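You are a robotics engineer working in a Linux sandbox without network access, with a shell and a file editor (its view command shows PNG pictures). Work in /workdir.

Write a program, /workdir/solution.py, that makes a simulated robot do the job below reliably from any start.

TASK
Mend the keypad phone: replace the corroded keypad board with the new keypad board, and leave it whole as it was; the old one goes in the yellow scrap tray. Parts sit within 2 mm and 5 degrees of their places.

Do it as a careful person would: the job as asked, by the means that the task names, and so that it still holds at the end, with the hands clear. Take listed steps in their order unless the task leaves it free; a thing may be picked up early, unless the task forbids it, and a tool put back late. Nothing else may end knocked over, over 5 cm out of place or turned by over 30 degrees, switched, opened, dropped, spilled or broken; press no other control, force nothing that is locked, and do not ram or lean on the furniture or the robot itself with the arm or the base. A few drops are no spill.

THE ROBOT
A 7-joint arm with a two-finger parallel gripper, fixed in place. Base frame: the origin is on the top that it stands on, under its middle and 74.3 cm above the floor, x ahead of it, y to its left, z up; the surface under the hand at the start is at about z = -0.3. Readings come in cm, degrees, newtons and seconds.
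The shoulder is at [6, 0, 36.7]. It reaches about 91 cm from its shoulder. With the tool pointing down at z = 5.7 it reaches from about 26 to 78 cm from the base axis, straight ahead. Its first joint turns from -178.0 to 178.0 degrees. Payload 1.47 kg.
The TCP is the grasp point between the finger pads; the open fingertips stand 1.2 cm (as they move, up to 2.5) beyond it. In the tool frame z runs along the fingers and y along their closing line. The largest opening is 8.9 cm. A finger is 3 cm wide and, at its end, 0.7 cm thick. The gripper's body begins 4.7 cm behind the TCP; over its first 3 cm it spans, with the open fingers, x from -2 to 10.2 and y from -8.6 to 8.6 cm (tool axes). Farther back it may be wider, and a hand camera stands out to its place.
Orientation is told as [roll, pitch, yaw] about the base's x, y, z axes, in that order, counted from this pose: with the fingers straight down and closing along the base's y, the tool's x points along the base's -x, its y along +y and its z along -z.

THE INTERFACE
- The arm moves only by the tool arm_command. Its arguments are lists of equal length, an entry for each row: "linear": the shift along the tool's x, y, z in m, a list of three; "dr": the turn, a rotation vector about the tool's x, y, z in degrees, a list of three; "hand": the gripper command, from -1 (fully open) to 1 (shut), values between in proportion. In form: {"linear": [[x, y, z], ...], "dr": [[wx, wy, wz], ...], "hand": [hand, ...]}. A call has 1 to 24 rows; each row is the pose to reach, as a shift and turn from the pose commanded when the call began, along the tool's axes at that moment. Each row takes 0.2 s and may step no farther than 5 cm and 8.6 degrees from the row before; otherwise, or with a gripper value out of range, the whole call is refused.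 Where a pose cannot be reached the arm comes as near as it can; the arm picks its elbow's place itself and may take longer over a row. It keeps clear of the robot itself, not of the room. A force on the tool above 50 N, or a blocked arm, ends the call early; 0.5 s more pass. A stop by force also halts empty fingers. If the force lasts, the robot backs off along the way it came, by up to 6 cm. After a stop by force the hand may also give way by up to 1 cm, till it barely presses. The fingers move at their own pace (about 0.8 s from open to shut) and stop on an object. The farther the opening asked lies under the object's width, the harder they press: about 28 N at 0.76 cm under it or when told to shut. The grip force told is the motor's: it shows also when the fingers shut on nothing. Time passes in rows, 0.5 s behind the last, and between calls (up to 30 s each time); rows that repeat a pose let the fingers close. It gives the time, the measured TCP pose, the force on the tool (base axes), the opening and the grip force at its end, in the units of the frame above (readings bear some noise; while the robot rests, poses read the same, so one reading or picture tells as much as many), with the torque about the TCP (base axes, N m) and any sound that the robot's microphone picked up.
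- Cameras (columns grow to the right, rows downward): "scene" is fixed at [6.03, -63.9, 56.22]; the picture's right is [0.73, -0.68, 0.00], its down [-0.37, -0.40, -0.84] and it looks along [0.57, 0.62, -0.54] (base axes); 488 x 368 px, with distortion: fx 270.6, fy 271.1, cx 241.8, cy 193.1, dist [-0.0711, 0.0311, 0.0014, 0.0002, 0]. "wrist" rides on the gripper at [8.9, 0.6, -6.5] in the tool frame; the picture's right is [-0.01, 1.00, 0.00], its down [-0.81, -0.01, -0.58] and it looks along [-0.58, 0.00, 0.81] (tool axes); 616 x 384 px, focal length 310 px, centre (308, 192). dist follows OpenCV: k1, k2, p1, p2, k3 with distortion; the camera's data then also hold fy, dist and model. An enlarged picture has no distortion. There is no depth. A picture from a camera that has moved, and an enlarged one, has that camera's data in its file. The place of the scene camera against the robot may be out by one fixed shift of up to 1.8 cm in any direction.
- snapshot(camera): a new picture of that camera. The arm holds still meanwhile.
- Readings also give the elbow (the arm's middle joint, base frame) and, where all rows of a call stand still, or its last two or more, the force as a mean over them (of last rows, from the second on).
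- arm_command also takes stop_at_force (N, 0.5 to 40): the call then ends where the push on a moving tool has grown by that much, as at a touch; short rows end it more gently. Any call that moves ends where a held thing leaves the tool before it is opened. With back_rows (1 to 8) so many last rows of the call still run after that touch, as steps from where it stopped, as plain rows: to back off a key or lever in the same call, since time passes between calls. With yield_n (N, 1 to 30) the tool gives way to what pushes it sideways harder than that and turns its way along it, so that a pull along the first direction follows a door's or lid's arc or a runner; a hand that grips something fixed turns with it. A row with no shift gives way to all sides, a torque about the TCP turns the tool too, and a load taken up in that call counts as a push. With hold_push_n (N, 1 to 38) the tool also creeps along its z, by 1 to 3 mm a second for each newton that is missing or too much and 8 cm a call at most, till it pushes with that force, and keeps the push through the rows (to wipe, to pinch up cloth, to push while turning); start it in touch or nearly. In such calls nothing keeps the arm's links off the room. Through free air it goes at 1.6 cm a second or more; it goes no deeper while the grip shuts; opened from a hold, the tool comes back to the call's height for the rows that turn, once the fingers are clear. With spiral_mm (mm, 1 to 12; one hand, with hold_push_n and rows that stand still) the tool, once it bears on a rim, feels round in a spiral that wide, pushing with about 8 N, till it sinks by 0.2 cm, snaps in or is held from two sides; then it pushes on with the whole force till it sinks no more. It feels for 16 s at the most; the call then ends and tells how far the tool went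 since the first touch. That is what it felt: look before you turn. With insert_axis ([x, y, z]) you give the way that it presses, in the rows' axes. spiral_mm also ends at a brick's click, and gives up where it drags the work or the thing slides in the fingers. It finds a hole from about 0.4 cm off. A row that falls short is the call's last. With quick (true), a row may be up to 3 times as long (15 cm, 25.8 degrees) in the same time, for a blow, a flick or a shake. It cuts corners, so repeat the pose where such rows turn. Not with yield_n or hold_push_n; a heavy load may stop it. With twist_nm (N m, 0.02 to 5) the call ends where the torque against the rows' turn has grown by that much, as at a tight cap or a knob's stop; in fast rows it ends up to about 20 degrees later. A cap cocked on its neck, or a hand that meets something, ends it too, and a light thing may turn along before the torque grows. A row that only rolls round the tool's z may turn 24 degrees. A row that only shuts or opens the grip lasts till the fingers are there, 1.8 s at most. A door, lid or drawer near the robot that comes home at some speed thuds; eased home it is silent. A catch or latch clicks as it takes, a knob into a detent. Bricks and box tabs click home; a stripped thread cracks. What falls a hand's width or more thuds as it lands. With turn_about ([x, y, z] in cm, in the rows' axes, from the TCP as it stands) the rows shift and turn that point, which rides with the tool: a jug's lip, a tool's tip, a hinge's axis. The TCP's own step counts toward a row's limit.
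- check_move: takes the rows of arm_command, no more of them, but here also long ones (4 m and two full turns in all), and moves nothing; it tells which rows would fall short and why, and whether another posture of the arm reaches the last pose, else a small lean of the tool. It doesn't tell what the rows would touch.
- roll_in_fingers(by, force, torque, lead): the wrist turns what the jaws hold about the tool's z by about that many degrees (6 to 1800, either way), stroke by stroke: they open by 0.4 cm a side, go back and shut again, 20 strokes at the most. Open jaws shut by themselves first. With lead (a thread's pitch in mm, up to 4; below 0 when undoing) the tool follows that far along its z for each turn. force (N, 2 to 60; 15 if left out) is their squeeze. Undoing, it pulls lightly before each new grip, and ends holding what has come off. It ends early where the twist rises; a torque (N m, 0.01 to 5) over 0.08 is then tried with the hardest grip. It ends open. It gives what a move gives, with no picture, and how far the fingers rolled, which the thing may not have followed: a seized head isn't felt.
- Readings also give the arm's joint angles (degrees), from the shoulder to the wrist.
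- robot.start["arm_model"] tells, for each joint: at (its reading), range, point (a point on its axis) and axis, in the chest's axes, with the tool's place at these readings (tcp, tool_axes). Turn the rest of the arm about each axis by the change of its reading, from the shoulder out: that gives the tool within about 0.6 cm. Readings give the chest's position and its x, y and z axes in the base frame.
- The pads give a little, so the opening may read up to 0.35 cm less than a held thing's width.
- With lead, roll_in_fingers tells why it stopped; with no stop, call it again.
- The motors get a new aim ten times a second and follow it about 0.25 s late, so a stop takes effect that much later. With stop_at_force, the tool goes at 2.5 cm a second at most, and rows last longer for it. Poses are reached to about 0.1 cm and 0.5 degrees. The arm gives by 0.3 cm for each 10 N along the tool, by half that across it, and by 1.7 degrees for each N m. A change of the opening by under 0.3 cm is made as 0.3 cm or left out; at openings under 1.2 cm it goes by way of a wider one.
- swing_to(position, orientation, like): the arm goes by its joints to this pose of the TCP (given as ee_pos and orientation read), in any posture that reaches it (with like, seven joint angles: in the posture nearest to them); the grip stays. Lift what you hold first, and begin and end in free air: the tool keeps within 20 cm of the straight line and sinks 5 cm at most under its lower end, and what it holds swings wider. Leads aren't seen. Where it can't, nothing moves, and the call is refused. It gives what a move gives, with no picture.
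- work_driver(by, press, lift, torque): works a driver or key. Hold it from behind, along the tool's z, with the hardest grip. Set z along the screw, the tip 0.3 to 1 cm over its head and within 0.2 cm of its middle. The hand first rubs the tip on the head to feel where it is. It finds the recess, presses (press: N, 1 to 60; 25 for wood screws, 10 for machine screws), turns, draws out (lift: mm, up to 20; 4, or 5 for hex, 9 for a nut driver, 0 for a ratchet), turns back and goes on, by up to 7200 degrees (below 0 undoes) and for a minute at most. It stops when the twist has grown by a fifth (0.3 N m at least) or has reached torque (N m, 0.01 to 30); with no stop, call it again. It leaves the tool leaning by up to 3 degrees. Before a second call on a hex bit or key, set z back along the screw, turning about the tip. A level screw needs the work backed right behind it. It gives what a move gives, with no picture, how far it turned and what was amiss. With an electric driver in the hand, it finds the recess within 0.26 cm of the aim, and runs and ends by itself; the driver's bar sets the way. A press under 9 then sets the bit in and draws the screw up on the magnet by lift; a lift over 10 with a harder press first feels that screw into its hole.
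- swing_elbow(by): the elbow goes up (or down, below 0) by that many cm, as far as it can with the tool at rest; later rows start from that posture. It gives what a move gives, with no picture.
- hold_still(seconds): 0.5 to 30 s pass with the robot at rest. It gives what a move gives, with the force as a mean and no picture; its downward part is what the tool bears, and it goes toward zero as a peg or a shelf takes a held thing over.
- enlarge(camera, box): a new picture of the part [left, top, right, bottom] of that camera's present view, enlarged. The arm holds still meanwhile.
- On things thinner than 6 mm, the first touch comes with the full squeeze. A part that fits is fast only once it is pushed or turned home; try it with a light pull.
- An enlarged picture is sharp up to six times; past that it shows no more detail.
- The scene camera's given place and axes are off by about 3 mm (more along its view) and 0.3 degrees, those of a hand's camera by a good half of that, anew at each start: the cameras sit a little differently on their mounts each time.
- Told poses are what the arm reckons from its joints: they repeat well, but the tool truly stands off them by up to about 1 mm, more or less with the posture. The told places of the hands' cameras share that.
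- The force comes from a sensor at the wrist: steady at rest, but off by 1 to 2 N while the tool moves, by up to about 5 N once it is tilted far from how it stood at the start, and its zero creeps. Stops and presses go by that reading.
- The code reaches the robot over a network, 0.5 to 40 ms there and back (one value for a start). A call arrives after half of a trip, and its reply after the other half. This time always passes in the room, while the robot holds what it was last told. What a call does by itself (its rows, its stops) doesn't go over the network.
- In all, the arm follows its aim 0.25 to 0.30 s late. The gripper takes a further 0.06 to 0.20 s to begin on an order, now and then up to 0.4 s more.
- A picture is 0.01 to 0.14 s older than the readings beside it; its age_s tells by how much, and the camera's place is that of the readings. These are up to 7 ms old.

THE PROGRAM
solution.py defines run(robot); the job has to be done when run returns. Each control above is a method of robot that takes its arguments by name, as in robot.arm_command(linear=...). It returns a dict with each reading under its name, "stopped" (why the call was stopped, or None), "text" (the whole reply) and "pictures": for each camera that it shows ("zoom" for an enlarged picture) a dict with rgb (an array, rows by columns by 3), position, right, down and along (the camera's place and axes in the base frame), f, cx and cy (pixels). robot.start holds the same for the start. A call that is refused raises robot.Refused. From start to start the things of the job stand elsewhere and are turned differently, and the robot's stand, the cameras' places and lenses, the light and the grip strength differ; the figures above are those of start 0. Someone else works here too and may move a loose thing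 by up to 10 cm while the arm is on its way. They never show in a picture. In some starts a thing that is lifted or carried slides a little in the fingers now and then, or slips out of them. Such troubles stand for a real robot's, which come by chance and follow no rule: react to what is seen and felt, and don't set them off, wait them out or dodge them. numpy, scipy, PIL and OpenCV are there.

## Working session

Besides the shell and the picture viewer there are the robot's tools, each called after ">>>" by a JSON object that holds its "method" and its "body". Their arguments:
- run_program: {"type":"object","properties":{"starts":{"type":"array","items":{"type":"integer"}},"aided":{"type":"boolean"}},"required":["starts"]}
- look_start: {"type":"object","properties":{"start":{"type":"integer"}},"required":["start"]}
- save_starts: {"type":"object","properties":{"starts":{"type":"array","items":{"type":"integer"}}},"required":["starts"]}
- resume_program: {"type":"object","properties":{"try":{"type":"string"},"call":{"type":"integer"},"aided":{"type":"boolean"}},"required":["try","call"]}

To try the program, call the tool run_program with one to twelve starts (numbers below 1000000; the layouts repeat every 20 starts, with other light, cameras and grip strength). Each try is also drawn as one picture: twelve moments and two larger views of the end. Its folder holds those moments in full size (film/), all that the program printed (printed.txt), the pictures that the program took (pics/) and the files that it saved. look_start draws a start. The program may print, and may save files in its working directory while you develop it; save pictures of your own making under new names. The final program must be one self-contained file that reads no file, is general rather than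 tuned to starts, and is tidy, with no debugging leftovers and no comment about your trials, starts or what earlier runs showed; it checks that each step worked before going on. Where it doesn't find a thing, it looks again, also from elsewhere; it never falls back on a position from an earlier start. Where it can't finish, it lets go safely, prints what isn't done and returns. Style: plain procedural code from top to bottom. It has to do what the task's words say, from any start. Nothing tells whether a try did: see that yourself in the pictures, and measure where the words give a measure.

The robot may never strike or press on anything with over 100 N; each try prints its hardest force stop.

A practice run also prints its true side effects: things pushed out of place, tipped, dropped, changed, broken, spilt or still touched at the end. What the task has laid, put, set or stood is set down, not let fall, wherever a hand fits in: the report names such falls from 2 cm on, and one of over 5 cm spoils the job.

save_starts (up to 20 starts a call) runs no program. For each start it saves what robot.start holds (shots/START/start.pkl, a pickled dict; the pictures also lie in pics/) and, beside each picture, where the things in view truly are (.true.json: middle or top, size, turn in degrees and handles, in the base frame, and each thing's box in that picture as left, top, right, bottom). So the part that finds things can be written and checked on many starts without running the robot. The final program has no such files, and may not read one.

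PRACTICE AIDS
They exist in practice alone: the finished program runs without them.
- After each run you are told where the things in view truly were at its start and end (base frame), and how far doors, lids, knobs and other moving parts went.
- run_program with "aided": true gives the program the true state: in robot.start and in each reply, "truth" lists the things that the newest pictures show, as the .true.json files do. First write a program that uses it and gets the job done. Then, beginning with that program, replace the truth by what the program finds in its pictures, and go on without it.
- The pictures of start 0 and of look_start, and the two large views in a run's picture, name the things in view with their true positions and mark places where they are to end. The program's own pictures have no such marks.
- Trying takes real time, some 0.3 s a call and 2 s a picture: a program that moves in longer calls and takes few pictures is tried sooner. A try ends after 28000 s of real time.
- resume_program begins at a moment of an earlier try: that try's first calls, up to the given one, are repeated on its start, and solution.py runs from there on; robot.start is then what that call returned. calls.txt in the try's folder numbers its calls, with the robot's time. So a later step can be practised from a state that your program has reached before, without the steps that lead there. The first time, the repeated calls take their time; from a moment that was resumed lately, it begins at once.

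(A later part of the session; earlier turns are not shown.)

```bash
cd /workdir && ls && ls dev && dev/S 054 | head -100 && diff -r dev/src_v5 src
```

```text
dev
pics
runs
shots
solution.py
src
start0
L
S
bites.py
build.py
c7.npy
exp.sh
film.py
lib0.py
m.py
m_drop.py
m_drop2.py
m_orbit.py
m_steep.py
m_twostage.py
models.py
mont.py
pm.py
pp.py
slides.py
src_v1
src_v2
src_v3
src_v4
src_v5
sub.py
t1.py
t10.py
t11.py
t12.py
t13.py
t14.py
t15.py
t16.py
t17.py
t18.py
t19.py
t2.py
t20.py
t21.py
t22.py
t23.py
t24.py
t25.py
t26.py
t27.py
t28.py
t29.py
t3.py
t30.py
t4.py
t5.py
t6.py
t7.py
t8.py
t9.py
t_bow.py
t_cam.py
t_leaf.py
t_reach.py
tail.py
u.py
v.py
wrap.py
054_start301 fron>1 keym>1 dome>2 disp>1 earp>1 DROP SOUGHT ROLL ROLL ROLL SOUGHT ROLL ROLL earp<10 DROP SOUGHT earp>3 DROP REACH REACH | Stopped: the earpiece was not found. Not don
054_start304 fron>1 keym>1 dome>2 disp>1 earp>1 DROP SOUGHT ROLL SLIP ROLL SLIP ROLL | Stopped: the earpiece was not found. Not don
054_start305 fron>1 UP keym>7 b b b b dome>7 disp>1 earp>2 DROP SOUGHT ROLL SOUGHT DRAG SOUGHT DRAG SOUGHT SOUGHT SOUGHT | Stopped: harness time. Not done: scrap the o
054_start308 fron>1 keym>1 dome>2 disp>1 earp>1 DROP SOUGHT ROLL ROLL earp<5 DROP SOUGHT ROLL ROLL earp>5 DROP SOUGHT ROLL earp<5 DROP SOUGHT earp>2 DROP SOUGHT ROLL earp<4 DROP SOUGHT ROLL earp>5 DROP SOUGHT earp<3 DROP SOUGHT earp>3 DROP SOUGHT ROLL ROLL earp<5 DROP SOUGHT ROLL ROLL earp>5 | Stopped: harness done. Not done: scrap the o
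054_start311 fron>1 keym>1 b dome>3 SLIP disp>1 earp>1 BLK | Stopped: the earpiece could not be put in it
054_start312 fron>1 keym>1 dome>2 disp>1 earp>1 DROP SOUGHT earp<2 DROP SOUGHT earp>3 DROP SOUGHT SOUGHT ROLL ROLL SOUGHT | Stopped: the earpiece was not found. Not don
054_start314 fron>1 keym>1 b dome>3 disp>1 earp>1 DROP SOUGHT BLK earp<4 DROP SOUGHT ROLL ROLL earp>5 DROP SOUGHT ROLL ROLL earp<5 DROP SOUGHT ROLL ROLL earp>5 DROP SOUGHT ROLL ROLL earp<5 DROP SOUGHT BLK BLK SOUGHT ROLL ROLL earp>7 DROP SOUGHT earp<3 DROP SOUGHT earp>2 DROP SOUGHT earp<4 | Stopped: harness done. Not done: scrap the o
054_start317 fron>1 UP keym>2 dome>2 disp>1 earp>1 DROP SOUGHT earp<2 DROP | Stopped: the earpiece was not found. Not don
diff -r dev/src_v5/d_table.py src/d_table.py
49,50c49,51
<         holds=[hold(0.165, -0.25, -11)] + [hold(0.1, -0.25, -11, turn)
<                                            for turn in (0, 0, 180, 90, 270)]),
---
>         holds=[hold(0.165, -0.25, -11)]
>         + [hold(0.1, -0.25, -11, turn) for turn in (0, 0, 180, 90, 270)]
>         + [hold(0.1, x, -11, turn) for x, turn in ((0.3, 90), (0.3, 270), (0.1, 0), (0.1, 180))]),
diff -r dev/src_v5/h_handle.py src/h_handle.py
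147a148,175
> def midway(part):
>     middle = (part["seat"] + part.get("rest", part["at"]))[:3, 3] / 2
>     return pose(*middle, angles(part["at"])[0])
> 
> 
> def overview(arm, frame, vantage=(-4, 0)):
>     """Go high above a place, open the jaws so that they hide little, and look."""
>     x, y = relative(arm["phone"], frame)[:2, 3]
>     travel(arm, camera_outward(arm["phone"] @ pose(x, min(y, 2), 20)) @ pose(*vantage))
>     set_gap(arm, FULL_GAP)
>     return look(arm)
> 
> 
> def newly_dark(arm, part):
>     """Sightings of a dark part, face by face, where its overview has darkened most."""
>     plane, cell = level(midway(part), table_top(arm)[2, 3] + 1.5), 0.1
>     before, was_free = plan_view(part["overview"], plane, 12, cell)
>     after, free = plan_view(overview(arm, midway(part)), plane, 12, cell)
>     change = np.log((before.max(2) + 10) / (after.max(2) + 10))
>     change = (change - np.median(change[was_free & free])) * (was_free & free)
>     spots = cv2.GaussianBlur(change, (0, 0), 3) - cv2.GaussianBlur(change, (0, 0), 10)
>     guess = plane @ pose(*(np.array(cv2.minMaxLoc(spots)[3]) - len(spots) // 2) * cell, -0.2)
>     log('  newly dark', round(spots.max(), 2), P(guess)) #D
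>     view = look(arm, corners(guess, part["size"], 1.5))
>     return [sighting(dict(part, **face), frame, score) for face in part["faces"]
>             for score, frame in search(view, face["model"], guess, 0.45, 90, 0.04)]
> 
> 
203d230
<     midway = pose(*(part["seat"] + part.get("rest", part["at"]))[:3, 3] / 2, angles(part["at"])[0])
207,211c234,239
<         lost = dict(part, at=midway) if place == "midway" else part
<         x, y = relative(arm["phone"], lost["at"])[:2, 3]
<         travel(arm, camera_outward(arm["phone"] @ pose(x, min(y, 2), 20)) @ pose(*vantage))
<         set_gap(arm, FULL_GAP)
<         known = "pattern" in part and recognise(arm, lost, reach)
---
>         lost = dict(part, at=midway(part)) if place == "midway" else part
>         if index == 0 and "overview" in part:
>             known = newly_dark(arm, part)
>         else:
>             overview(arm, lost["at"], vantage)
>             known = "pattern" in part and recognise(arm, lost, reach)
532a561
>             part.pop("overview", None)
533a563,564
>         if attempt == 0 and part["name"] == "earpiece":
>             part["overview"] = overview(arm, midway(part))
```

```bash
cd /workdir && for s in 304 312; do echo == $s; bash dev/L 054_start$s 'HARNESS|newly|SOUGHT|TRANSFER|DRAG|BLOCKED|TRUE oblong|ROLL|SLIP' | cut -c1-220 | tail -30; done
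```

```text
== 304
[368|72] TRANSFER earpiece rest 0 [.537 7.547 2.386 .504 . -.] False
[388|74] TRUE oblong earpiece [41.2, 24.8, 3.2] [.6, 1.3, .3] -1.0 0 [3.1, 3.4]
[406|78] TRUE oblong earpiece [40.6, 17.3, -.2] [.6, 1.3, .3] -1.0 0 [-.4, -.1]
[406|78] TRANSFER earpiece rest 1 [.004 .029 .001 .06 -. .] True
[415|81] TRUE oblong earpiece [40.6, 17.3, -.2] [.6, 1.3, .3] -1.0 0 [-.4, -.1]
[415|81] TRANSFER earpiece seat 0 [-.593 -7.475 -2.388 -.559 -. .] False
[435|83] TRUE oblong earpiece [40.6, 17.3, .8] [.6, 1.3, .3] -1.0 0 [.7, 1.0]
[439|83] HARNESS DROP seat 1.01 -3.04
[450|86] TRUE oblong earpiece [40.7, 18.0, -.2] [.6, 1.3, .3] 86.0 180 [-.4, -.1]
[455|87] newly dark .28 [41.482 18.2 .85 -12.774 . .]
[479|97] SOUGHT earpiece [40.656 17.97 -.452 -93.651 . .] .68 False .3
[479|97] TRUE oblong earpiece [40.7, 18.0, -.2] [.6, 1.3, .3] 86.0 180 [-.4, -.1]
[479|97] TRANSFER earpiece seat 1 [-.486 -6.783 -2.404 -93.018 . .] False
[499|98] TRUE oblong earpiece [40.7, 18.0, .9] [.6, 1.3, .3] 86.0 180 [.7, 1.1]
[517|102] TRUE oblong earpiece [43.7, 24.8, 2.2] [.6, 1.3, .3] 89.0 180 [2.0, 2.3]
[517|102] TRANSFER earpiece seat 2 [2.446 -.037 -.27 -90.066 5.945 .159] False
[517|102] ROLL
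[539|103] TRUE oblong earpiece [43.7, 24.8, 3.2] [.6, 1.3, .3] 88.0 180 [3.1, 3.4]
[541|103] TRUE oblong earpiece [43.8, 24.8, 2.3] [.6, 1.3, .3] 88.0 141 [2.0, 2.6]
[553|106] TRUE oblong earpiece [43.8, 24.8, 2.2] [.6, 1.3, .3] 88.0 180 [2.0, 2.3]
[553|106] TRANSFER earpiece seat 3 [2.494 -.042 -.293 -90.49 6.259 .256] False
[553|106] ROLL
[579|107] TRUE oblong earpiece [43.8, 24.8, 3.2] [.6, 1.3, .3] 88.0 180 [3.1, 3.4]
[581|107] TRUE oblong earpiece [43.8, 24.8, 2.3] [.6, 1.3, .3] 88.0 141 [2.0, 2.7]
[593|110] TRUE oblong earpiece [43.8, 24.7, 2.2] [.6, 1.3, .3] 89.0 180 [2.0, 2.3]
[593|110] TRANSFER earpiece seat 4 [2.536 -.008 .005 -89.397 . -.] False
[593|110] ROLL
[606|111] TRUE oblong earpiece [43.8, 24.7, 3.2] [.6, 1.3, .3] 89.0 180 [3.1, 3.4]
[625|115] TRUE oblong earpiece [43.6, 17.5, 4.9] [.6, 1.3, .3] 89.0 105 [4.5, 5.2]
[629|116] newly dark .54 [40.646 26.404 .85 -90.633 . .]
== 312
[668|133] TRUE oblong earpiece [51.3, 20.8, .0] [.6, 1.3, .3] 132.0 180 [-.1, .2]
[672|134] newly dark .6 [52.02 21.115 1.087 -151.505 . .]
[696|144] SOUGHT earpiece [51.333 20.704 -.221 132.061 -. -.] .73 False .3
[696|144] TRUE oblong earpiece [51.3, 20.8, .0] [.6, 1.3, .3] 132.0 180 [-.1, .2]
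[696|144] TRANSFER earpiece seat 1 [.721 -7.847 -2.386 -92.082 -. -.] False
[728|145] TRUE oblong earpiece [51.3, 20.8, 1.1] [.6, 1.3, .3] 132.0 180 [1.0, 1.3]
[747|149] TRUE oblong earpiece [55.6, 13.9, 2.4] [.6, 1.3, .3] 134.0 180 [2.2, 2.6]
[751|150] newly dark .32 [55.419 13.525 1.087 134.143 . .]
[775|160] SOUGHT earpiece [55.511 13.842 1.84 134.359 6.092 .622] .6 False .7
[775|160] TRUE oblong earpiece [55.6, 13.9, 2.4] [.6, 1.3, .3] 134.0 180 [2.2, 2.6]
[775|160] TRANSFER earpiece seat 2 [2.502 -.013 -.324 -89.784 6.092 .622] False
[775|160] ROLL
[788|161] TRUE oblong earpiece [55.6, 13.9, 3.5] [.6, 1.3, .3] 135.0 180 [3.3, 3.6]
[806|165] TRUE oblong earpiece [55.1, 14.4, 2.4] [.6, 1.3, .3] 135.0 180 [2.2, 2.6]
[815|168] TRANSFER earpiece seat 3 [2.533 -.586 .002 -90.53 -. -.] False
[829|169] TRUE oblong earpiece [55.1, 14.3, 3.5] [.6, 1.3, .3] 135.0 180 [3.3, 3.6]
[847|173] TRUE oblong earpiece [55.6, 13.9, 2.4] [.6, 1.3, .3] 135.0 180 [2.2, 2.6]
[847|173] TRANSFER earpiece seat 4 [2.492 .043 .006 -89.371 -. .] False
[847|173] ROLL
[860|174] TRUE oblong earpiece [55.5, 13.9, 3.5] [.6, 1.3, .3] 135.0 180 [3.3, 3.6]
[880|178] TRUE oblong earpiece [50.3, 19.3, 5.2] [.6, 1.3, .3] 133.0 101 [4.8, 5.5]
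[884|179] newly dark .58 [51.512 7.643 1.087 134.143 . .]
[1386|384] SOUGHT earpiece [65.737 28.752 .279 122.571 . -.] .68 False .3
[1386|384] TRUE oblong earpiece [65.7, 28.9, .5] [.6, 1.3, .3] -57.0 180 [.4, .7]
[1386|384] TRANSFER earpiece seat 5 [-15.22 -3.59 -1.886 -101.573 . -.] False
[1406|387] TRUE oblong earpiece [65.7, 28.9, .5] [.6, 1.3, .3] -55.0 180 [.4, .7]
[1406|387] TRANSFER earpiece seat 6 [-15.232 -3.59 -1.87 -99.524 -. -.] False
[1418|388] TRUE oblong earpiece [65.7, 28.9, 1.6] [.6, 1.3, .3] -55.0 180 [1.4, 1.8]
[1439|392] TRUE oblong earpiece [55.0, 14.5, 2.0] [.6, 1.3, .3] -46.0 180 [1.8, 2.2]
[1443|393] newly dark .62 [51.512 7.643 1.087 134.143 . .]
```

```bash
cd /workdir && cat src/h_handle.py
```

```text
# ---------------------------------------------------------------- looking at parts

def parts_in(phone, scale):
    """The table of parts at the size that they have here, each at its seat in the phone."""
    parts = {}
    for name, part in PARTS.items():
        seat = phone @ pose(part["seat"][0] * scale, 0, part["seat"][1] * scale)
        faces = [dict(model=scaled(model, scale), size=np.multiply(size, scale), upright=not index)
                 for index, (model, size) in enumerate(part["faces"])]
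        parts[name] = dict(part, name=name, seat=seat, at=seat, doubtful=[], faces=faces,
                           **faces[0])
    parts["dome sheet"]["perch"] = parts["display"]["seat"] @ pose(0.7, 0, 0.35 * scale)
    parts["earpiece"]["perch"] = parts["display"]["seat"] @ pose(yaw=-90)
    return parts


def apart(part, frame, other):
    """How far the corners of a part lie apart at two poses, sideways and in height."""
    change = corners(relative(frame, other), part["size"]) - corners(pose(), part["size"])
    return np.hypot(change[:, 0], change[:, 1]).max(), np.ptp([0, *change[:, 2]])


def sighting(part, frame, score):
    """A copy of a part at a pose where it seems to lie.

    A plain face counts for less than the upright one, and an empty seat looks too much like it.
    """
    if not part["upright"]:
        score *= 0.85 * (np.hypot(*(frame - part["seat"])[:2, 3]) > 0.3)
    return dict(part, at=frame, score=score)


def best_first(sightings):
    return sorted(sightings, key=lambda seen: -seen["score"])


def measure(views, part, guess, reach, bows=(0,), others=()):
    """A part's pose near a guess, and its score. What the views cannot tell is kept as guessed."""
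    cell = 0.03 if part["size"][0] < 6 else 0.05
    matches = [(*fit(views, model, frame, PARALLEL if views[1:] else IN_PLANE), model)
               for model in (bowed(part["model"], bow) for bow in bows)
               for _, frame in search(views[-1], model, guess, reach, 8, cell, 3)]
    matches.sort(key=lambda match: -match[1])
    plain, plain_score, model = matches[0]
    starts = [(model, frame) for frame, _, model in matches[:3]] + [(model, at) for at in others]
    free, free_score = max((fit(views, *start, FREE) for start in starts), key=lambda got: got[1])
    log('  measure', part['name'], len(views), P(relative(guess, plain))[:4], round(plain_score, 2), 'free', P(relative(guess, free)), round(free_score, 2), 'bow', round((model - part['model']).max(), 2)) #D
    noise = 0.07 if views[1:] else 0.1
    differs = max(apart(part, plain, free)) > noise or tilt(relative(plain, free)) > 4.5
    if differs and free_score > plain_score + (0.06 if part["size"][0] > 2 else 0.12):
        return free, free_score
    return plain, plain_score


def inspect(arm, part):
    """Look closely, from three places, at where a part is thought to lie; gives a sighting."""
    tag(part['name'].split()[-1] + '_insp') #D
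    guess = part["at"]
    over = level(guess, max(guess[2, 3] + 5.5, arm["phone"][2, 3] + CRUISE)) @ facing(guess)
    inward = -np.sign(relative(arm["phone"], over)[1, 3] + 3)
    aside = pose(*(5 * inward * arm["phone"][:3, 1])) @ over
    views = []
    for hand in (over, aside, over @ pose(x=4 if part["size"][0] > 2 else 6)):
        travel(arm, hand)
        if arm["gap"] < part["size"][1] - 0.2:
            set_gap(arm, part["size"][1] + 1)
        views.append(look(arm, corners(guess, part["size"], 0.8)))
    faces = [dict(part, portrait=views[0], **face) for face in part["faces"]]
    found = [sighting(face, *measure(views, face, level(guess), 0.8, others=[guess]))
             for face in faces]
    return found[0] if found[0]["score"] > part["seen"] + 0.12 else best_first(found)[0]


def along_sight(view, frame, z):
    """A pose shifted to another height along a view's line of sight."""
    ray = (view["camera"] - frame)[:3, 3]
    return pose(*(ray * (z - frame[2, 3]) / ray[2])) @ frame


def glance(arm, part, guess):
    """A part's pose and score near a guess, as seen from where the hand is."""
    return measure([look(arm, corners(guess, part["size"], 0.8))], part, guess, 0.5)


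def in_hand(arm, part, held):
    """How a part sits between the jaws, given how it should; None if it is not seen there."""
    places = (hand_pose(arm["reading"]) @ held, part["at"])
    view = look(arm, np.vstack([corners(place, part["size"], 0.6) for place in places]))
    bows = np.arange(0, 0.43, 0.06) if part["soft"] else (0,)
    frame, score = measure([view], part, view["hand"] @ held, 0.5, bows)
    left_below = fit([view], part["model"], part["at"], IN_PLANE)[1] if part["soft"] else 0
    log('   below', round(left_below, 2)) #D
    if score < max(0.36, 1.25 * left_below) or not jaws_fit(arm, part):
        return None
    if part["soft"]:  # bowed, it looks smaller and so farther off than it is
        frame = along_sight(view, frame, (view["hand"] @ held)[2, 3])
    seen = relative(view["hand"], frame)
    turn = pose(yaw=90 * round(angles(seen)[0] / 90))
    return pose(seen[0, 3], 0, seen[2, 3], 0, angles(seen @ turn.T)[1]) @ turn


def features(rgb, valid):
    """The pixels of a picture's distinctive spots, and their descriptors."""
    finder = cv2.SIFT_create(contrastThreshold=0.02)
    spots, marks = finder.detectAndCompute(rgb.mean(2).astype(np.uint8), valid.astype(np.uint8))
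    return np.reshape([spot.pt for spot in spots], (-1, 2)), marks


def pattern_of(board):
    """The distinctive spots on a board that has just been inspected, in its own frame."""
    image, valid = plan_view(board["portrait"], board["at"] @ pose(z=SHEET, roll=180), 6, 0.03)
    pixels, marks = features(image, valid)
    points = (pixels - len(image) // 2) * [0.03, -0.03]
    inside = np.all(np.abs(points) < board["size"][:2] / 2 - 0.1, 1)
    return points[inside], marks[inside]


def others_at_rest(arm, part):
    return [other for name, other in arm["parts"].items()
            if name != part["name"] and "rest" in other and lies_at(other, "rest")]


def recognise(arm, board, reach):
    """Know a board by its pattern; gives a sighting for each of the two tilts that would fit."""
    view = look(arm, corners(level(board["at"]), board["size"], reach))
    for other in others_at_rest(arm, board):
        outer = project(view, corners(other["at"], other["size"])).astype(np.int32)
        cv2.fillConvexPoly(view["free"], cv2.convexHull(outer), 0.0)
    points, known = board["pattern"]
    pixels, marks = features(view["rgb"], view["free"])
    twins = cv2.BFMatcher().knnMatch(known, marks, 2) if min(len(points), len(pixels)) > 1 else []
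    pairs = np.array([(points[first.queryIdx], pixels[first.trainIdx] - view["centre"])
                      for first, second in twins if first.distance < 0.8 * second.distance])
    if len(pairs) >= 10:
        pairs = pairs[cv2.findHomography(pairs[:, 1], pairs[:, 0], cv2.RANSAC, 0.1)[1][:, 0] > 0]
    log('  recognise', len(points), len(pairs)) #D
    if len(pairs) < 10:
        return []
    _, turns, shifts, _ = cv2.solvePnPGeneric(
        np.c_[pairs[:, 0], np.zeros(len(pairs))], pairs[:, 1] / view["f"], np.eye(3), None,
        flags=cv2.SOLVEPNP_IPPE)
    return [sighting(board, view["camera"] @ nudge(np.r_[shift, turn][:, 0]) @ pose(z=-SHEET), 1.0)
            for shift, turn in zip(shifts, turns) if np.isfinite(shift + turn).all()]


def midway(part):
    middle = (part["seat"] + part.get("rest", part["at"]))[:3, 3] / 2
    return pose(*middle, angles(part["at"])[0])


def overview(arm, frame, vantage=(-4, 0)):
    """Go high above a place, open the jaws so that they hide little, and look."""
    x, y = relative(arm["phone"], frame)[:2, 3]
    travel(arm, camera_outward(arm["phone"] @ pose(x, min(y, 2), 20)) @ pose(*vantage))
    set_gap(arm, FULL_GAP)
    return look(arm)


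def newly_dark(arm, part):
    """Sightings of a dark part, face by face, where its overview has darkened most."""
    plane, cell = level(midway(part), table_top(arm)[2, 3] + 1.5), 0.1
    before, was_free = plan_view(part["overview"], plane, 12, cell)
    after, free = plan_view(overview(arm, midway(part)), plane, 12, cell)
    change = np.log((before.max(2) + 10) / (after.max(2) + 10))
    change = (change - np.median(change[was_free & free])) * (was_free & free)
    spots = cv2.GaussianBlur(change, (0, 0), 3) - cv2.GaussianBlur(change, (0, 0), 10)
    guess = plane @ pose(*(np.array(cv2.minMaxLoc(spots)[3]) - len(spots) // 2) * cell, -0.2)
    log('  newly dark', round(spots.max(), 2), P(guess)) #D
    view = look(arm, corners(guess, part["size"], 1.5))
    return [sighting(dict(part, **face), frame, score) for face in part["faces"]
            for score, frame in search(view, face["model"], guess, 0.45, 90, 0.04)]


def candidates(arm, part, reach, slopes):
    """The likeliest sightings of a part within a reach of its last place, from high above.

    Parts that look alike from either end are taken to have turned by less than a right angle.
    """
    length = part["size"].max()
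    tiles = int(np.ceil(reach / (3 + length)))
    ticks = (2 * np.arange(tiles) + 1) * reach / tiles - reach
    slopes = slopes if length > 2 else [0]
    leans = [pose(yaw=way) @ pose(pitch=slope) @ pose(yaw=-way)
             for slope in slopes for way in range(0, 360, 45 if slope else 360)]
    heights = np.linspace(0.2, 2.5, int(2 + length / 4)) if slopes == [0] else (0.6, 2.0)
    arc = 90 if part["soft"] or length < 2 else 180
    found = []
    for x, y in itertools.product(ticks, ticks):
        tile = level(part["at"], table_top(arm)[2, 3]) @ pose(x, y)
        view = look(arm, corners(tile, (length, length, 2), reach / tiles))
        planes = [raised(tile, height) @ lean for height in heights for lean in leans]
        for face in part["faces"]:
            matches = best_matches(view, [face["model"]], planes, reach / tiles + 0.3, arc,
                                   0.025 + 0.012 * length, 2)
            found += [sighting(dict(part, **face), frame, score) for score, frame, _ in matches]
    kept = []
    for seen in best_first(found):
        seen["at"] = along_sight(view, seen["at"], tile[2, 3] + 1.5)
        taken = [within(other["at"], other["size"], [seen["at"][:3, 3]])
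                 for other in others_at_rest(arm, part)]
        taken += [distance(seen["at"], other["at"]) < 0.8 for other in kept]
        if len(kept) < 5 and not any(taken):
            log('  candidate', seen['upright'], seen['size'][2].round(1), round(seen['score'], 2), P(seen['at'])) #D
            kept.append(seen)
    return kept


def triangulate(arm, sightings):
    """Refine what has been sighted from here by a second look from aside."""
    looks = []
    for hand in (arm["aim"], pose(*(-7 * arm["phone"][:3, 1])) @ arm["aim"]):
        travel(arm, hand)
        looks.append([look(arm, corners(seen["at"], seen["size"], 1.2)) for seen in sightings])
    found = []
    for seen, *views in zip(sightings, *looks):
        fits = []
        for face, height in itertools.product(seen["faces"], np.linspace(0, 3.5, 8)):
            start = along_sight(views[0], seen["at"], table_top(arm)[2, 3] + height)
            start = fit(views, face["model"], start, FREE, 0.35)[0]
            fits.append(sighting(dict(seen, **face), *fit(views, face["model"], start, FREE)))
        found.append(best_first(fits)[0])
        log('  triangulated', found[-1]['upright'], found[-1]['size'][2].round(1), P(found[-1]['at']), round(found[-1]['score'], 2)) #D
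    return best_first(seen for seen in found if seen["score"] > 0.7 * seen["seen"]
                      and -0.8 < (seen["at"] - table_top(arm))[2, 3] < 4.5)


def seek(arm, part):
    """Look round, from several places, for a part that has been moved or has fallen."""
    found = [sighting(part, part["at"], 0.0)]
    for index, (place, vantage, reach, slopes) in enumerate(SEARCHES):
        tag(part['name'].split()[-1] + '_seek') #D
        lost = dict(part, at=midway(part)) if place == "midway" else part
        if index == 0 and "overview" in part:
            known = newly_dark(arm, part)
        else:
            overview(arm, lost["at"], vantage)
            known = "pattern" in part and recognise(arm, lost, reach)
        sure = part["seen"] + (0 if known else 0.2 - 0.02 * index)
        for seen in triangulate(arm, known or candidates(arm, lost, reach, slopes)):
            if index > 2 or all(distance(seen["at"], place) > 0.5 for place in part["doubtful"]):
                found = best_first(found + [inspect(arm, seen)])
                if found[0]["score"] > sure:
                    break
        if found[0]["score"] > sure:
            return found[0]
    raise RuntimeError(f"the {part['name']} was not found")


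def locate(arm, part, doubt=0.0):
    """Bring a part's pose up to date. With some doubt, it takes a better match to trust it."""
    seen, least = inspect(arm, part), part["seen"] + doubt
    log('LOCATE', part['name'], P(relative(part['at'], seen['at'])), round(seen['score'], 2), seen['upright'], seen['size'][2].round(1)); show_truth(part['name'].split()[-1]) #D
    if seen["score"] > 0.6 * least and apart(part, seen["at"], part["at"])[0] > 0.5:
        seen, least = inspect(arm, seen), max(least, part["seen"] + 0.1)
    if seen["score"] < least:
        seen = seek(arm, part)
        log('SOUGHT', part['name'], P(seen['at']), round(seen['score'], 2), seen['upright'], seen['size'][2].round(1)); show_truth(part['name'].split()[-1]) #D
    rise = (seen["at"] - part["at"])[2, 3]
    part.update(seen)
    if tilt(part["at"]) < 1 and abs(rise) < 0.15:
        part["at"] = raised(part["at"], -rise / 2)
    if part["name"].endswith("board"):
        part["pattern"] = pattern_of(part)


# ---------------------------------------------------------------- moving parts

def jaws_fit(arm, part):
    """Whether the opening and the grip force are those of a hold on this part."""
    spare = arm["reading"]["finger_gap"] - part["width"]
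    if part["soft"]:
        return -0.2 < spare < 0.08 and arm["reading"]["grasp_force"] < 8
    return abs(spare) < 0.1


def behind_corner(gap, pitch):
    """The hand's pose at this pitch, from the lower corners of the fingertips."""
    return pose(pitch=pitch) @ pose(-FINGER_WIDTH / 2 * np.sign(pitch), 0, tip_length(gap))


def place_of(part):
    """The name of the place that a part lies near, or None if it lies astray."""
    return next((place for place in ("seat", "rest", "perch")
                 if place in part and distance(part["at"], part[place]) < 1.2), None)


def lies_at(part, place):
    sideways, height = apart(part, part[place], part["at"])
    if place == "seat":
        turn = np.degrees(np.linalg.norm(offset(part["seat"], part["at"])[3:]))
        return part["upright"] and sideways < part["play"] and height < part["proud"] and turn < 4
    return part["upright"] and sideways < part["slack"] and height < 0.5


def within(frame, size, points):
    return np.all(np.abs(apply(np.linalg.inv(frame), points)[:, :2]) < np.divide(size[:2], 2), 1)


def ground(arm, part, points):
    """The height, under some points, of what is known to stand on the table beside a part."""
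    table, scale = table_top(arm), arm["scale"]
    blocks = [(table, np.multiply(size, scale)) for size in HOLDER_BLOCKS]
    blocks += [(level(arm["mat"], table[2, 3]), MAT_SIZE)]
    blocks += [(other["at"], other["size"]) for other in others_at_rest(arm, part)]
    tops = [within(frame, size, points) * (frame[2, 3] - table[2, 3] + size[2])
            for frame, size in blocks]
    tray, size = arm["parts"]["old board"]["rest"], np.multiply(TRAY_SIZE, scale)
    rim = within(tray, size, points) & ~within(tray, size - 1.2, points)
    return table[2, 3] + np.max(tops + [rim * size[2]], 0)


def crowding(arm, part, frame, margin):
    """How much stands in the way within a margin round a part, were it to lie at this pose."""
    ticks = np.linspace(-1, 1, 25)
    grid = np.array([(x, y, 0) for x in ticks for y in ticks])
    points = apply(level(frame), grid * (part["size"] / 2 + margin))
    return np.mean(ground(arm, part, points) > frame[2, 3] + 0.25)


def clearance(arm, part, grip):
    """How far the fingers, opened for a grip, stay above what is under them."""
    half, tip = (grip["width"] + part["room"]) / 2, tip_length(grip["width"])
    points = apply(grip["hand"], [(x, side * (half + y), z - tip) for side in (-1, 1)
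                                  for x in np.linspace(-1.5, 1.5, 7)
                                  for y, z in ((0, 0), (0.35, 0), (0.7, 0), (1.2, 1.4))])
    return (points[:, 2] - ground(arm, part, points)).min()


def plan_grip(arm, part, frame, way, goal):
    """A way to hold a part at a pose, with the hand's pose and the place where it then goes.

    A part that is held unfit for its goal goes to its perch or its rest, to be gripped anew.
    """
    if "perch" in part and goal != "on edge" and (way["bite"] or not part["upright"]):
        goal = "perch"
    elif way["turn"]:
        goal = "rest"
    across = 0 if way["turn"] % 180 else 1
    width = way["width"] * arm["scale"] if way["width"] else part["size"][across]
    spot = frame @ pose(yaw=way["turn"]) @ pose(way["x"], 0, way["height"])
    move = part[goal] @ np.linalg.inv(part["at"])
    if way["bite"]:
        hand = camera_outward(spot) @ behind_corner(width, way["pitch"])
    else:
        hand = spot @ behind_corner(width, way["pitch"]) @ facing(spot, move @ spot)
        hand = hand @ pose(yaw=180 * (angles(hand)[1] < -22))
    return dict(way, hand=hand, width=width, goal=goal)


def grips_to_try(arm, part, goal):
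    """The grips that may suit a part as it lies, the likeliest first."""
    in_seat, on_rest, *others = part["holds"]
    place, frame = place_of(part), part["at"]
    usual = []
    if place and part["upright"]:
        way = in_seat if place == "seat" else on_rest
        usual = [plan_grip(arm, part, level(frame, part["seat"][2, 3]) if way["bite"] else frame,
                           way, goal)]
        if part["soft"] or lies_at(part, place):
            return usual * TRIES
    if len(part["faces"]) > 1:
        frame = level(frame @ pose(z=part["size"][2] - 0.2)) @ pose(z=-0.15)
    grips = [plan_grip(arm, part, frame, way, goal) for way in others]
    log('   clearances', [round(clearance(arm, part, grip), 2) for grip in grips]) #D
    grips = [grip for grip in grips if clearance(arm, part, grip) > -0.3 and tilt(frame) < 40]
    return usual + sorted(grips, key=lambda grip: -min(-0.05, clearance(arm, part, grip)))


def steepest_bite(arm, part, grip, afresh):
    """Lean half way over a part, and from there find the steepest pose that is in reach.

    The pads are rounded at their ends: the more they lean, the sharper are their lower corners.
    """
    width, pitch = grip["width"], grip["pitch"]
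    move = part[grip["goal"]] @ np.linalg.inv(part["at"])
    spot = grip["hand"] @ np.linalg.inv(behind_corner(width, pitch))
    hands = [spot @ behind_corner(width, share * pitch) for share in (1, 0.85, 0.7, 0.5)]
    if afresh:
        glide(arm, level(arm["aim"], LOOKOUT_Z))
    travel(arm, raised(hands[-1], 2))
    for hand in hands:
        if in_reach(arm, [raised(end, rise) for end in (hand, move @ hand) for rise in (2, 0)]):
            break
    log('   lean', angles(hand)[1].round(), arm['reading']['joint angles']) #D
    return hand


def aim_bite(arm, part, hand, height):
    """Centre a bite by another look with the hand leaning, and set its depth by a touch."""
    seen, score = glance(arm, part, part["at"])
    if score > part["seen"] and distance(seen, part["at"]) < 0.3:
        shift = pose(*(seen - part["at"])[:2, 3])
        hand, part["at"] = shift @ hand, shift @ part["at"]
    set_gap(arm, 1.0)
    glide(arm, raised(hand, 1.0), 0.4)
    touch(arm, 1.5)
    rest(arm)
    longer = (tip_length(1.0) - tip_length(part["width"])) * hand[2, 2]
    error = arm["reading"]["ee_pos"][2] - longer - hand[2, 3] - (SHEET - height)
    log('   top', round(error, 3)) #D
    glide(arm, raised(hand, 1.5), 0.4)
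    return raised(hand, np.clip(error, -0.2, 0.2))


def rehearse_grip(arm, wide, narrow):
    """The jaws stop in steps that shift at each full opening: find steps that suit a soft part."""
    for attempt in range(30):
        set_gap(arm, wide)
        set_gap(arm, narrow)
        if abs(arm["reading"]["finger_gap"] - narrow) < 0.018 + 0.002 * attempt:
            break
        set_gap(arm, FULL_GAP - 0.13 * (attempt % 15))
    log('  rehearsed', attempt, round(narrow, 3), arm["reading"]["finger_gap"]) #D


def let_go(arm, depth=0.0):
    """Lower what is held by up to this depth until it lands, open the jaws and rise."""
    if depth > 0:
        touch(arm, depth, 1.5)
    set_gap(arm, arm["load"]["width"] + 0.45)
    arm["load"] = None
    glide(arm, raised(arm["aim"], 1.5), 0.4)


def lift_off_pins(arm):
    """Raise a gripped part a little; tells whether the board and its display stayed down."""
    display = arm["parts"]["display"]
    before, first_score = glance(arm, display, display["at"])
    for _ in range(2):
        glide(arm, raised(arm["aim"], 0.33), 0.1)
        if first_score > 0.6:
            after, score = glance(arm, display, before)
            if score < 0.7 * first_score or apart(display, before, after)[1] > 0.15:
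                log('  BOARD CAME UP'); show_truth('keypad board') #D
                return False
    return True


def pick(arm, part, grip, misses=0):
    """Grip a part and lift it clear; gives its pose in the hand, or None if that failed."""
    tag(part['name'].split()[-1] + '_pick') #D
    hand, bite, part["width"] = grip["hand"], grip["bite"], grip["width"]
    wide, narrow = part["width"] + part["room"], part["width"] - part["squeeze"]
    if bite:
        hand = steepest_bite(arm, part, grip, misses % 2)
    if not travel(arm, raised(hand, 1.5)):
        return None
    if bite:
        hand = aim_bite(arm, part, hand, grip["height"])
    hand = raised(hand, (0, -0.02, 0.02)[misses % 3])
    if part["soft"]:
        rehearse_grip(arm, wide, narrow)
    set_gap(arm, wide + 0.03 * abs(angles(hand)[2]))
    settle(arm, raised(hand, 1.0), 0.05, 0.1)
    if touch(arm, 0.9, 4.0):
        brief(arm, 'BLOCKED') #D
        glide(arm, raised(hand, 1.5), 0.4)
        return None
    settle(arm, hand, 0.025, 0.02, 0.25)
    log('   miss', P(relative(hand, hand_pose(arm['reading']))), arm['reading']['joint angles']) #D
    set_gap(arm, narrow)
    arm["load"] = part
    brief(arm, f"grip {part['width'] - arm['reading']['finger_gap']:.3f} {arm['reading']['ee_pos'][2] - hand[2, 3]:.3f}") #D
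    held = relative(hand_pose(arm["reading"]), part["at"])
    on_pins = part["soft"] and distance(part["seat"], part["at"]) < 1
    binds = on_pins and bite and arm["reading"]["grasp_force"] > 0.75 + 0.2 * misses
    if jaws_fit(arm, part) and not binds and (not on_pins or lift_off_pins(arm)):
        glide(arm, raised(hand, 1.1), 0.2)
        held = in_hand(arm, part, held)
        brief(arm, 'up'); show_truth(part['name'].split()[-1]) #D
        if held is not None and not (on_pins and tilt(hand @ held) > 8.5):
            return held
    log('  PICK FAILED', part['name'], 'bite' * bool(bite), 'binds' * bool(binds)) #D
    let_go(arm, arm["aim"][2, 3] - hand[2, 3])
    return None


def put(arm, part, held, goal):
    """Set a held part down and let it go. In its seat, feel about until it goes all the way."""
    tag(part['name'].split()[-1] + '_put') #D
    target, hover = part[goal], part["depth"] + 0.15
    cruise = part["cruise"] if place_of(part) else CRUISE
    for shift in FEELS:
        if not travel(arm, raised(target @ np.linalg.inv(held), hover + 0.4), 1.5, cruise):
            log('  CARRY STOPPED'); show_truth(part['name'].split()[-1]) #D
            slipped = "left the tool" in arm["reading"]["text"]
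            carried = hand_pose(arm["reading"]) @ held
            part["at"] = level(carried, table_top(arm)[2, 3] + 0.4)
            if not slipped or in_hand(arm, part, held) is None:
                return let_go(arm, 0 if slipped else carried[2, 3] - table_top(arm)[2, 3])
            continue
        part["at"] = target
        seen = in_hand(arm, part, held)
        held = held if seen is None else seen
        if seen is None: log('  UNSEEN'); show_truth(part['name'].split()[-1]) #D
        above = raised(target @ pose(*shift) @ np.linalg.inv(held), hover)
        settle(arm, above, 0.02 if goal == "seat" or part["soft"] and goal == "perch" else 0.1)
        log('   hover', P(relative(target, hand_pose(arm['reading']) @ held)), arm['reading']['joint angles']) #D
        touch(arm, hover + part["sink"], 1.5)
        brief(arm, 'down') #D
        rest(arm)
        height = relative(target, hand_pose(arm["reading"]) @ held)[2, 3]
        log('   at', P(relative(target, hand_pose(arm["reading"]) @ held))) #D
        if seen is None or goal != "seat" or height < part["depth"] / 2 or not jaws_fit(arm, part):
            break
    return let_go(arm)


def drag(arm, part):
    """Draw a part a little way downhill or into the open, under the shut fingertips' corners."""
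    frame = part["at"]
    ways = [pose(yaw=yaw)[:3, 0] for yaw in range(0, 360, 15)]
    if tilt(frame) > 4:
        way = max(ways, key=lambda way: way @ frame[:3, 2])
    else:
        way = min(ways, key=lambda way: sum(crowding(arm, part, pose(*(2.4 * way)) @ frame, margin)
                                            for margin in (0, 0.5, 1, 2)))
    ahead = pose(*apply(frame, [0, 0, part["size"][2]]), np.degrees(np.arctan2(way[1], way[0])))
    log('DRAG', part['name'], P(ahead)) #D
    part["doubtful"].append(frame)
    set_gap(arm, 0.0)
    travel(arm, raised(ahead @ behind_corner(0.0, -11) @ facing(ahead), 1.0))
    for _ in range(4):
        if touch(arm, 1.6):
            pressed = raised(arm["aim"], -0.15)
            follow(arm, [pose(*(length * way)) @ pressed for length in (0, 0, 0.2, 0.4, 0.6)],
                   stop_at_force=12)
            brief(arm, 'dragged') #D
            part["at"] = pose(*(0.55 * way)) @ part["at"]
        glide(arm, raised(arm["aim"], 0.6), 0.4)


def roll_over(arm, part):
    """Tip a part that has tumbled onto its next face, by taking it leaning and straightening up."""
    length, _, height = part["size"]
    middle = (length * np.sin(np.radians(ROLL)) + height * np.cos(np.radians(ROLL))) / 2
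    part["on edge"] = part["perch"] @ pose(z=middle, pitch=-ROLL) @ pose(z=-height / 2)
    part["at"] = level(part["at"], part["perch"][2, 3])
    log('ROLL') #D
    grip = plan_grip(arm, part, part["at"], hold(0.11, pitch=ROLL - 12), "on edge")
    held = pick(arm, part, dict(grip, bite=False))
    if held is not None:
        put(arm, part, held, "on edge")
        part["at"] = part["perch"]


def transfer(arm, part, goal):
    """Move a part to its seat or its rest, trying again until it is seen to lie there."""
    checkpoint(arm, part['name'] + '_' + goal) #D
    misses = 0
    for attempt in range(TRIES):
        if part["soft"] and attempt % 4 == 3:
            check_board(arm)
        if (part["name"], goal) == ("old board", "rest"):
            part["rest"] = find_tray(arm)
        locate(arm, part)
        log('TRANSFER', part['name'], goal, attempt, P(relative(part[goal], part["at"])), lies_at(part, goal)) #D
        if lies_at(part, goal):
            part.pop("overview", None)
            return
        if attempt == 0 and part["name"] == "earpiece":
            part["overview"] = overview(arm, midway(part))
        grips = grips_to_try(arm, part, goal)
        if not part["upright"] and apart(part, part["perch"], part["at"])[0] < 0.4:
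            roll_over(arm, part)
        elif misses >= len(grips):
            drag(arm, part)
            misses = 0
        else:
            held = pick(arm, part, grips[misses], misses)
            if held is not None:
                put(arm, part, held, grips[misses]["goal"])
            misses = misses + 1 if held is None else 0
    raise RuntimeError(f"the {part['name']} could not be put in its place")


def seat_board(arm):
    """See to it that the board lies in its seat, and take the seats on it from how it lies."""
    board = arm["board"]
    transfer(arm, board, "seat")
    for name in ON_BOARD:
        x, z = np.subtract(PARTS[name]["seat"], BOARD["seat"]) * arm["scale"]
        arm["parts"][name]["seat"] = level(board["at"]) @ pose(x, 0, z)


def check_board(arm):
    """Once the board is covered, the display on it tells whether it has left its seat."""
    display = inspect(arm, arm["parts"]["display"])
    log('CHECK', P(relative(display['seat'], display['at'])), round(display['score'], 2)) #D
    if display["score"] > display["seen"] and not lies_at(display, "seat"):
        arm["board"]["faces"] = arm["parts"]["old board"]["faces"]
        seat_board(arm)
```

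```bash
cd /workdir && bash dev/L 054_start304 | sed -n '/^\[593/,/^\[640/p' | cut -c1-240 | head -50; ls runs | tail -12; ls runs/054_start304* | head; ls runs/054_start304*/film | head -20
```

```text
[593|110] measure earpiece 3 [-.046 -.142 .131 -.347] .31 free [-.044 .012 .077 -.226 5.33 -.422] .43 bow .0
[593|110] measure earpiece 3 [.008 .02 .01 .603] .74 free [.008 .021 .009 .819 .538 .306] .73 bow .0
[593|110] measure earpiece 3 [-.451 .001 -.33 -.236] .5 free [.098 .02 -.31 -.089 4.56 .303] .71 bow .0
[593|110] LOCATE earpiece [.008 .02 .01 .603 . -.] .63 False .3
[593|110] TRUE oblong earpiece [43.8, 24.7, 2.2] [.6, 1.3, .3] 89.0 180 [2.0, 2.3]
[593|110] TRANSFER earpiece seat 4 [2.536 -.008 .005 -89.397 . -.] False
[593|110] clearances [np.float64(0.49), np.float64(0.49), np.float64(0.49), np.float64(0.49), np.float64(0.49), np.float64(0.49), np.float64(0.49), np.float64(0.49)]
[593|110] ROLL
[602|110] miss [-.016 .019 .01 -.251 -.099 .012] [-47.3, 65.0, 51.4, 131.8, 53.0, 21.1, -154.9]
[603|110] grip .024 .009 [43.77, 23.11, 4.52] [-.5, 63.9, -90.6] F [-.5, -.7, .6] gap 1.31 grip 18.1 []
[606|111] measure earpiece 1 [.584 -.392 . -1.044] .57 free [.608 -.391 .069 -.509 -.985 -.647] .55 bow .0
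[606|111] below 0
[606|111] up [43.75, 23.12, 5.59] [-.5, 63.9, -90.6] F [-.4, -.5, .2] gap 1.31 grip 17.9 []
[606|111] TRUE oblong earpiece [43.8, 24.7, 3.2] [.6, 1.3, .3] 89.0 180 [3.1, 3.4]
[610|112] measure earpiece 1 [-.596 .025 -. -1.966] .72 free [-.668 -.001 -.22 -.64 3.19 .211] .96 bow .0
[610|112] below 0
[611|112] hover [.372 .054 .06 -.278 .015 .082] [62.8, 38.1, -22.9, 119.1, 4.6, 35.7, -50.2]
[612|112] down [43.81, 26.97, 4.47] [.3, -15.3, -90.7] F [-.5, .2, .9] gap 1.31 grip 18.0 ['stopped in row 5: the force on the tool changed by']
[613|112] at [.037 .064 -.003 -.278 .015 .082]
[625|115] measure earpiece 3 [.67 -.376 -.008 -.006] .24 free [.629 -.31 .049 .101 8.709 .262] .29 bow .0
[625|115] measure earpiece 3 [.688 -.426 -.034 -.049] .31 free [.687 -.412 -.033 .054 -.052 .115] .28 bow .0
[625|115] measure earpiece 3 [.831 .42 -.359 -.142] .32 free [.938 .421 -.376 .006 -9.078 .117] .4 bow .0
[625|115] LOCATE earpiece [.831 .42 -.359 -.142 -. -.] .27 False .7
[625|115] TRUE oblong earpiece [43.6, 17.5, 4.9] [.6, 1.3, .3] 89.0 105 [4.5, 5.2]
[629|116] newly dark .54 [40.646 26.404 .85 -90.633 . .]
[644|123] triangulated False .7 [40.862 26.916 .775 -89.689 8.215 .919] .39
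[644|123] triangulated False .7 [41.528 26.542 2.267 -66.247 .447 -1.527] .24
[644|123] triangulated False .7 [40.85 26.918 .781 -89.449 8.544 -.088] .4
[653|126] measure earpiece 3 [.274 .151 .037 -.74] .27 free [.233 .167 .211 .429 -4.064 1.433] .29 bow .0
[653|126] measure earpiece 3 [.23 .149 .16 -.696] .32 free [.223 .103 .182 -.008 -.977 -.532] .32 bow .0
[653|126] measure earpiece 3 [.087 .115 .157 -.373] .36 free [.079 .113 .142 -.188 7.241 -.152] .42 bow .0
[662|129] measure earpiece 3 [.243 .098 .17 .697] .32 free [.239 .093 .173 .306 .835 -.794] .32 bow .0
[662|129] measure earpiece 3 [.235 .089 .168 2.116] .32 free [.215 .087 .191 .139 -.739 -1.373] .3 bow .0
[662|129] measure earpiece 3 [.162 -.297 .028 -.929] .39 free [.091 .105 .135 .912 3.669 .677] .44 bow .0
[674|134] candidate True .3 .7 [38.952 27.276 1.05 -174.827 . .]
[674|134] candidate False .7 .67 [40.266 26.708 1.05 -93.633 . .]
[674|134] candidate False .7 .62 [38.968 24.794 1.05 -69.633 . .]
[674|134] candidate False .3 .62 [39.228 29.061 1.05 -174.827 . .]
[674|134] candidate False .7 .6 [40.617 22.867 1.05 -138.633 . .]
[695|144] triangulated False .7 [39.344 27.165 1.365 -174.663 -.136 .521] .47
[695|144] triangulated False .7 [40.326 26.628 1.335 -91.799 -3.327 -3.603] .37
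[695|144] triangulated False .7 [40.252 24.946 3.171 -71.282 2.734 -4.214] .48
[695|144] triangulated False .7 [39.024 29.026 .863 -179.022 .767 -3.408] .33
[695|144] triangulated False .7 [41.888 22.736 2.656 -139.396 2.332 2.548] .22
[705|147] measure earpiece 3 [-.01 -.766 -.085 -9.991] .11 free [-.328 -.696 -.381 -7.965 1.56 -.531] .14 bow .0
[705|147] measure earpiece 3 [.746 .255 .004 -.753] .22 free [.715 .255 .029 -2.973 -.255 -.768] .2 bow .0
[705|147] measure earpiece 3 [-.79 -.493 .049 -9.245] .2 free [-.776 -.425 .119 -9.282 -1.009 6.045] .23 bow .0
[714|150] measure earpiece 3 [.285 -.169 -.158 3.437] .39 free [.289 -.117 -.174 3.152 .038 .314] .42 bow .0
[714|150] measure earpiece 3 [.298 -.112 -.167 5.488] .37 free [.352 -.106 -.299 3.122 -.867 -.22] .42 bow .0
[714|150] measure earpiece 3 [.081 -.443 .227 6.052] .37 free [.066 -.397 .282 6.137 -.147 4.121] .4 bow .0
053_start314
053_start317
053_start318
053_start325
054_start301
054_start304
054_start305
054_start308
054_start311
054_start312
054_start314
054_start317
001_x.pkl
002_x.pkl
003_x.pkl
004_x.pkl
005_x.pkl
006_x.pkl
007_x.pkl
008_x.pkl
009_x.pkl
010_x.pkl
00_0s.png
01_50s.png
02_100s.png
03_166s.png
04_255s.png
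05_394s.png
06_545s.png
07_711s.png
08_877s.png
09_1082s.png
10_1336s.png
11_1588s.png
```

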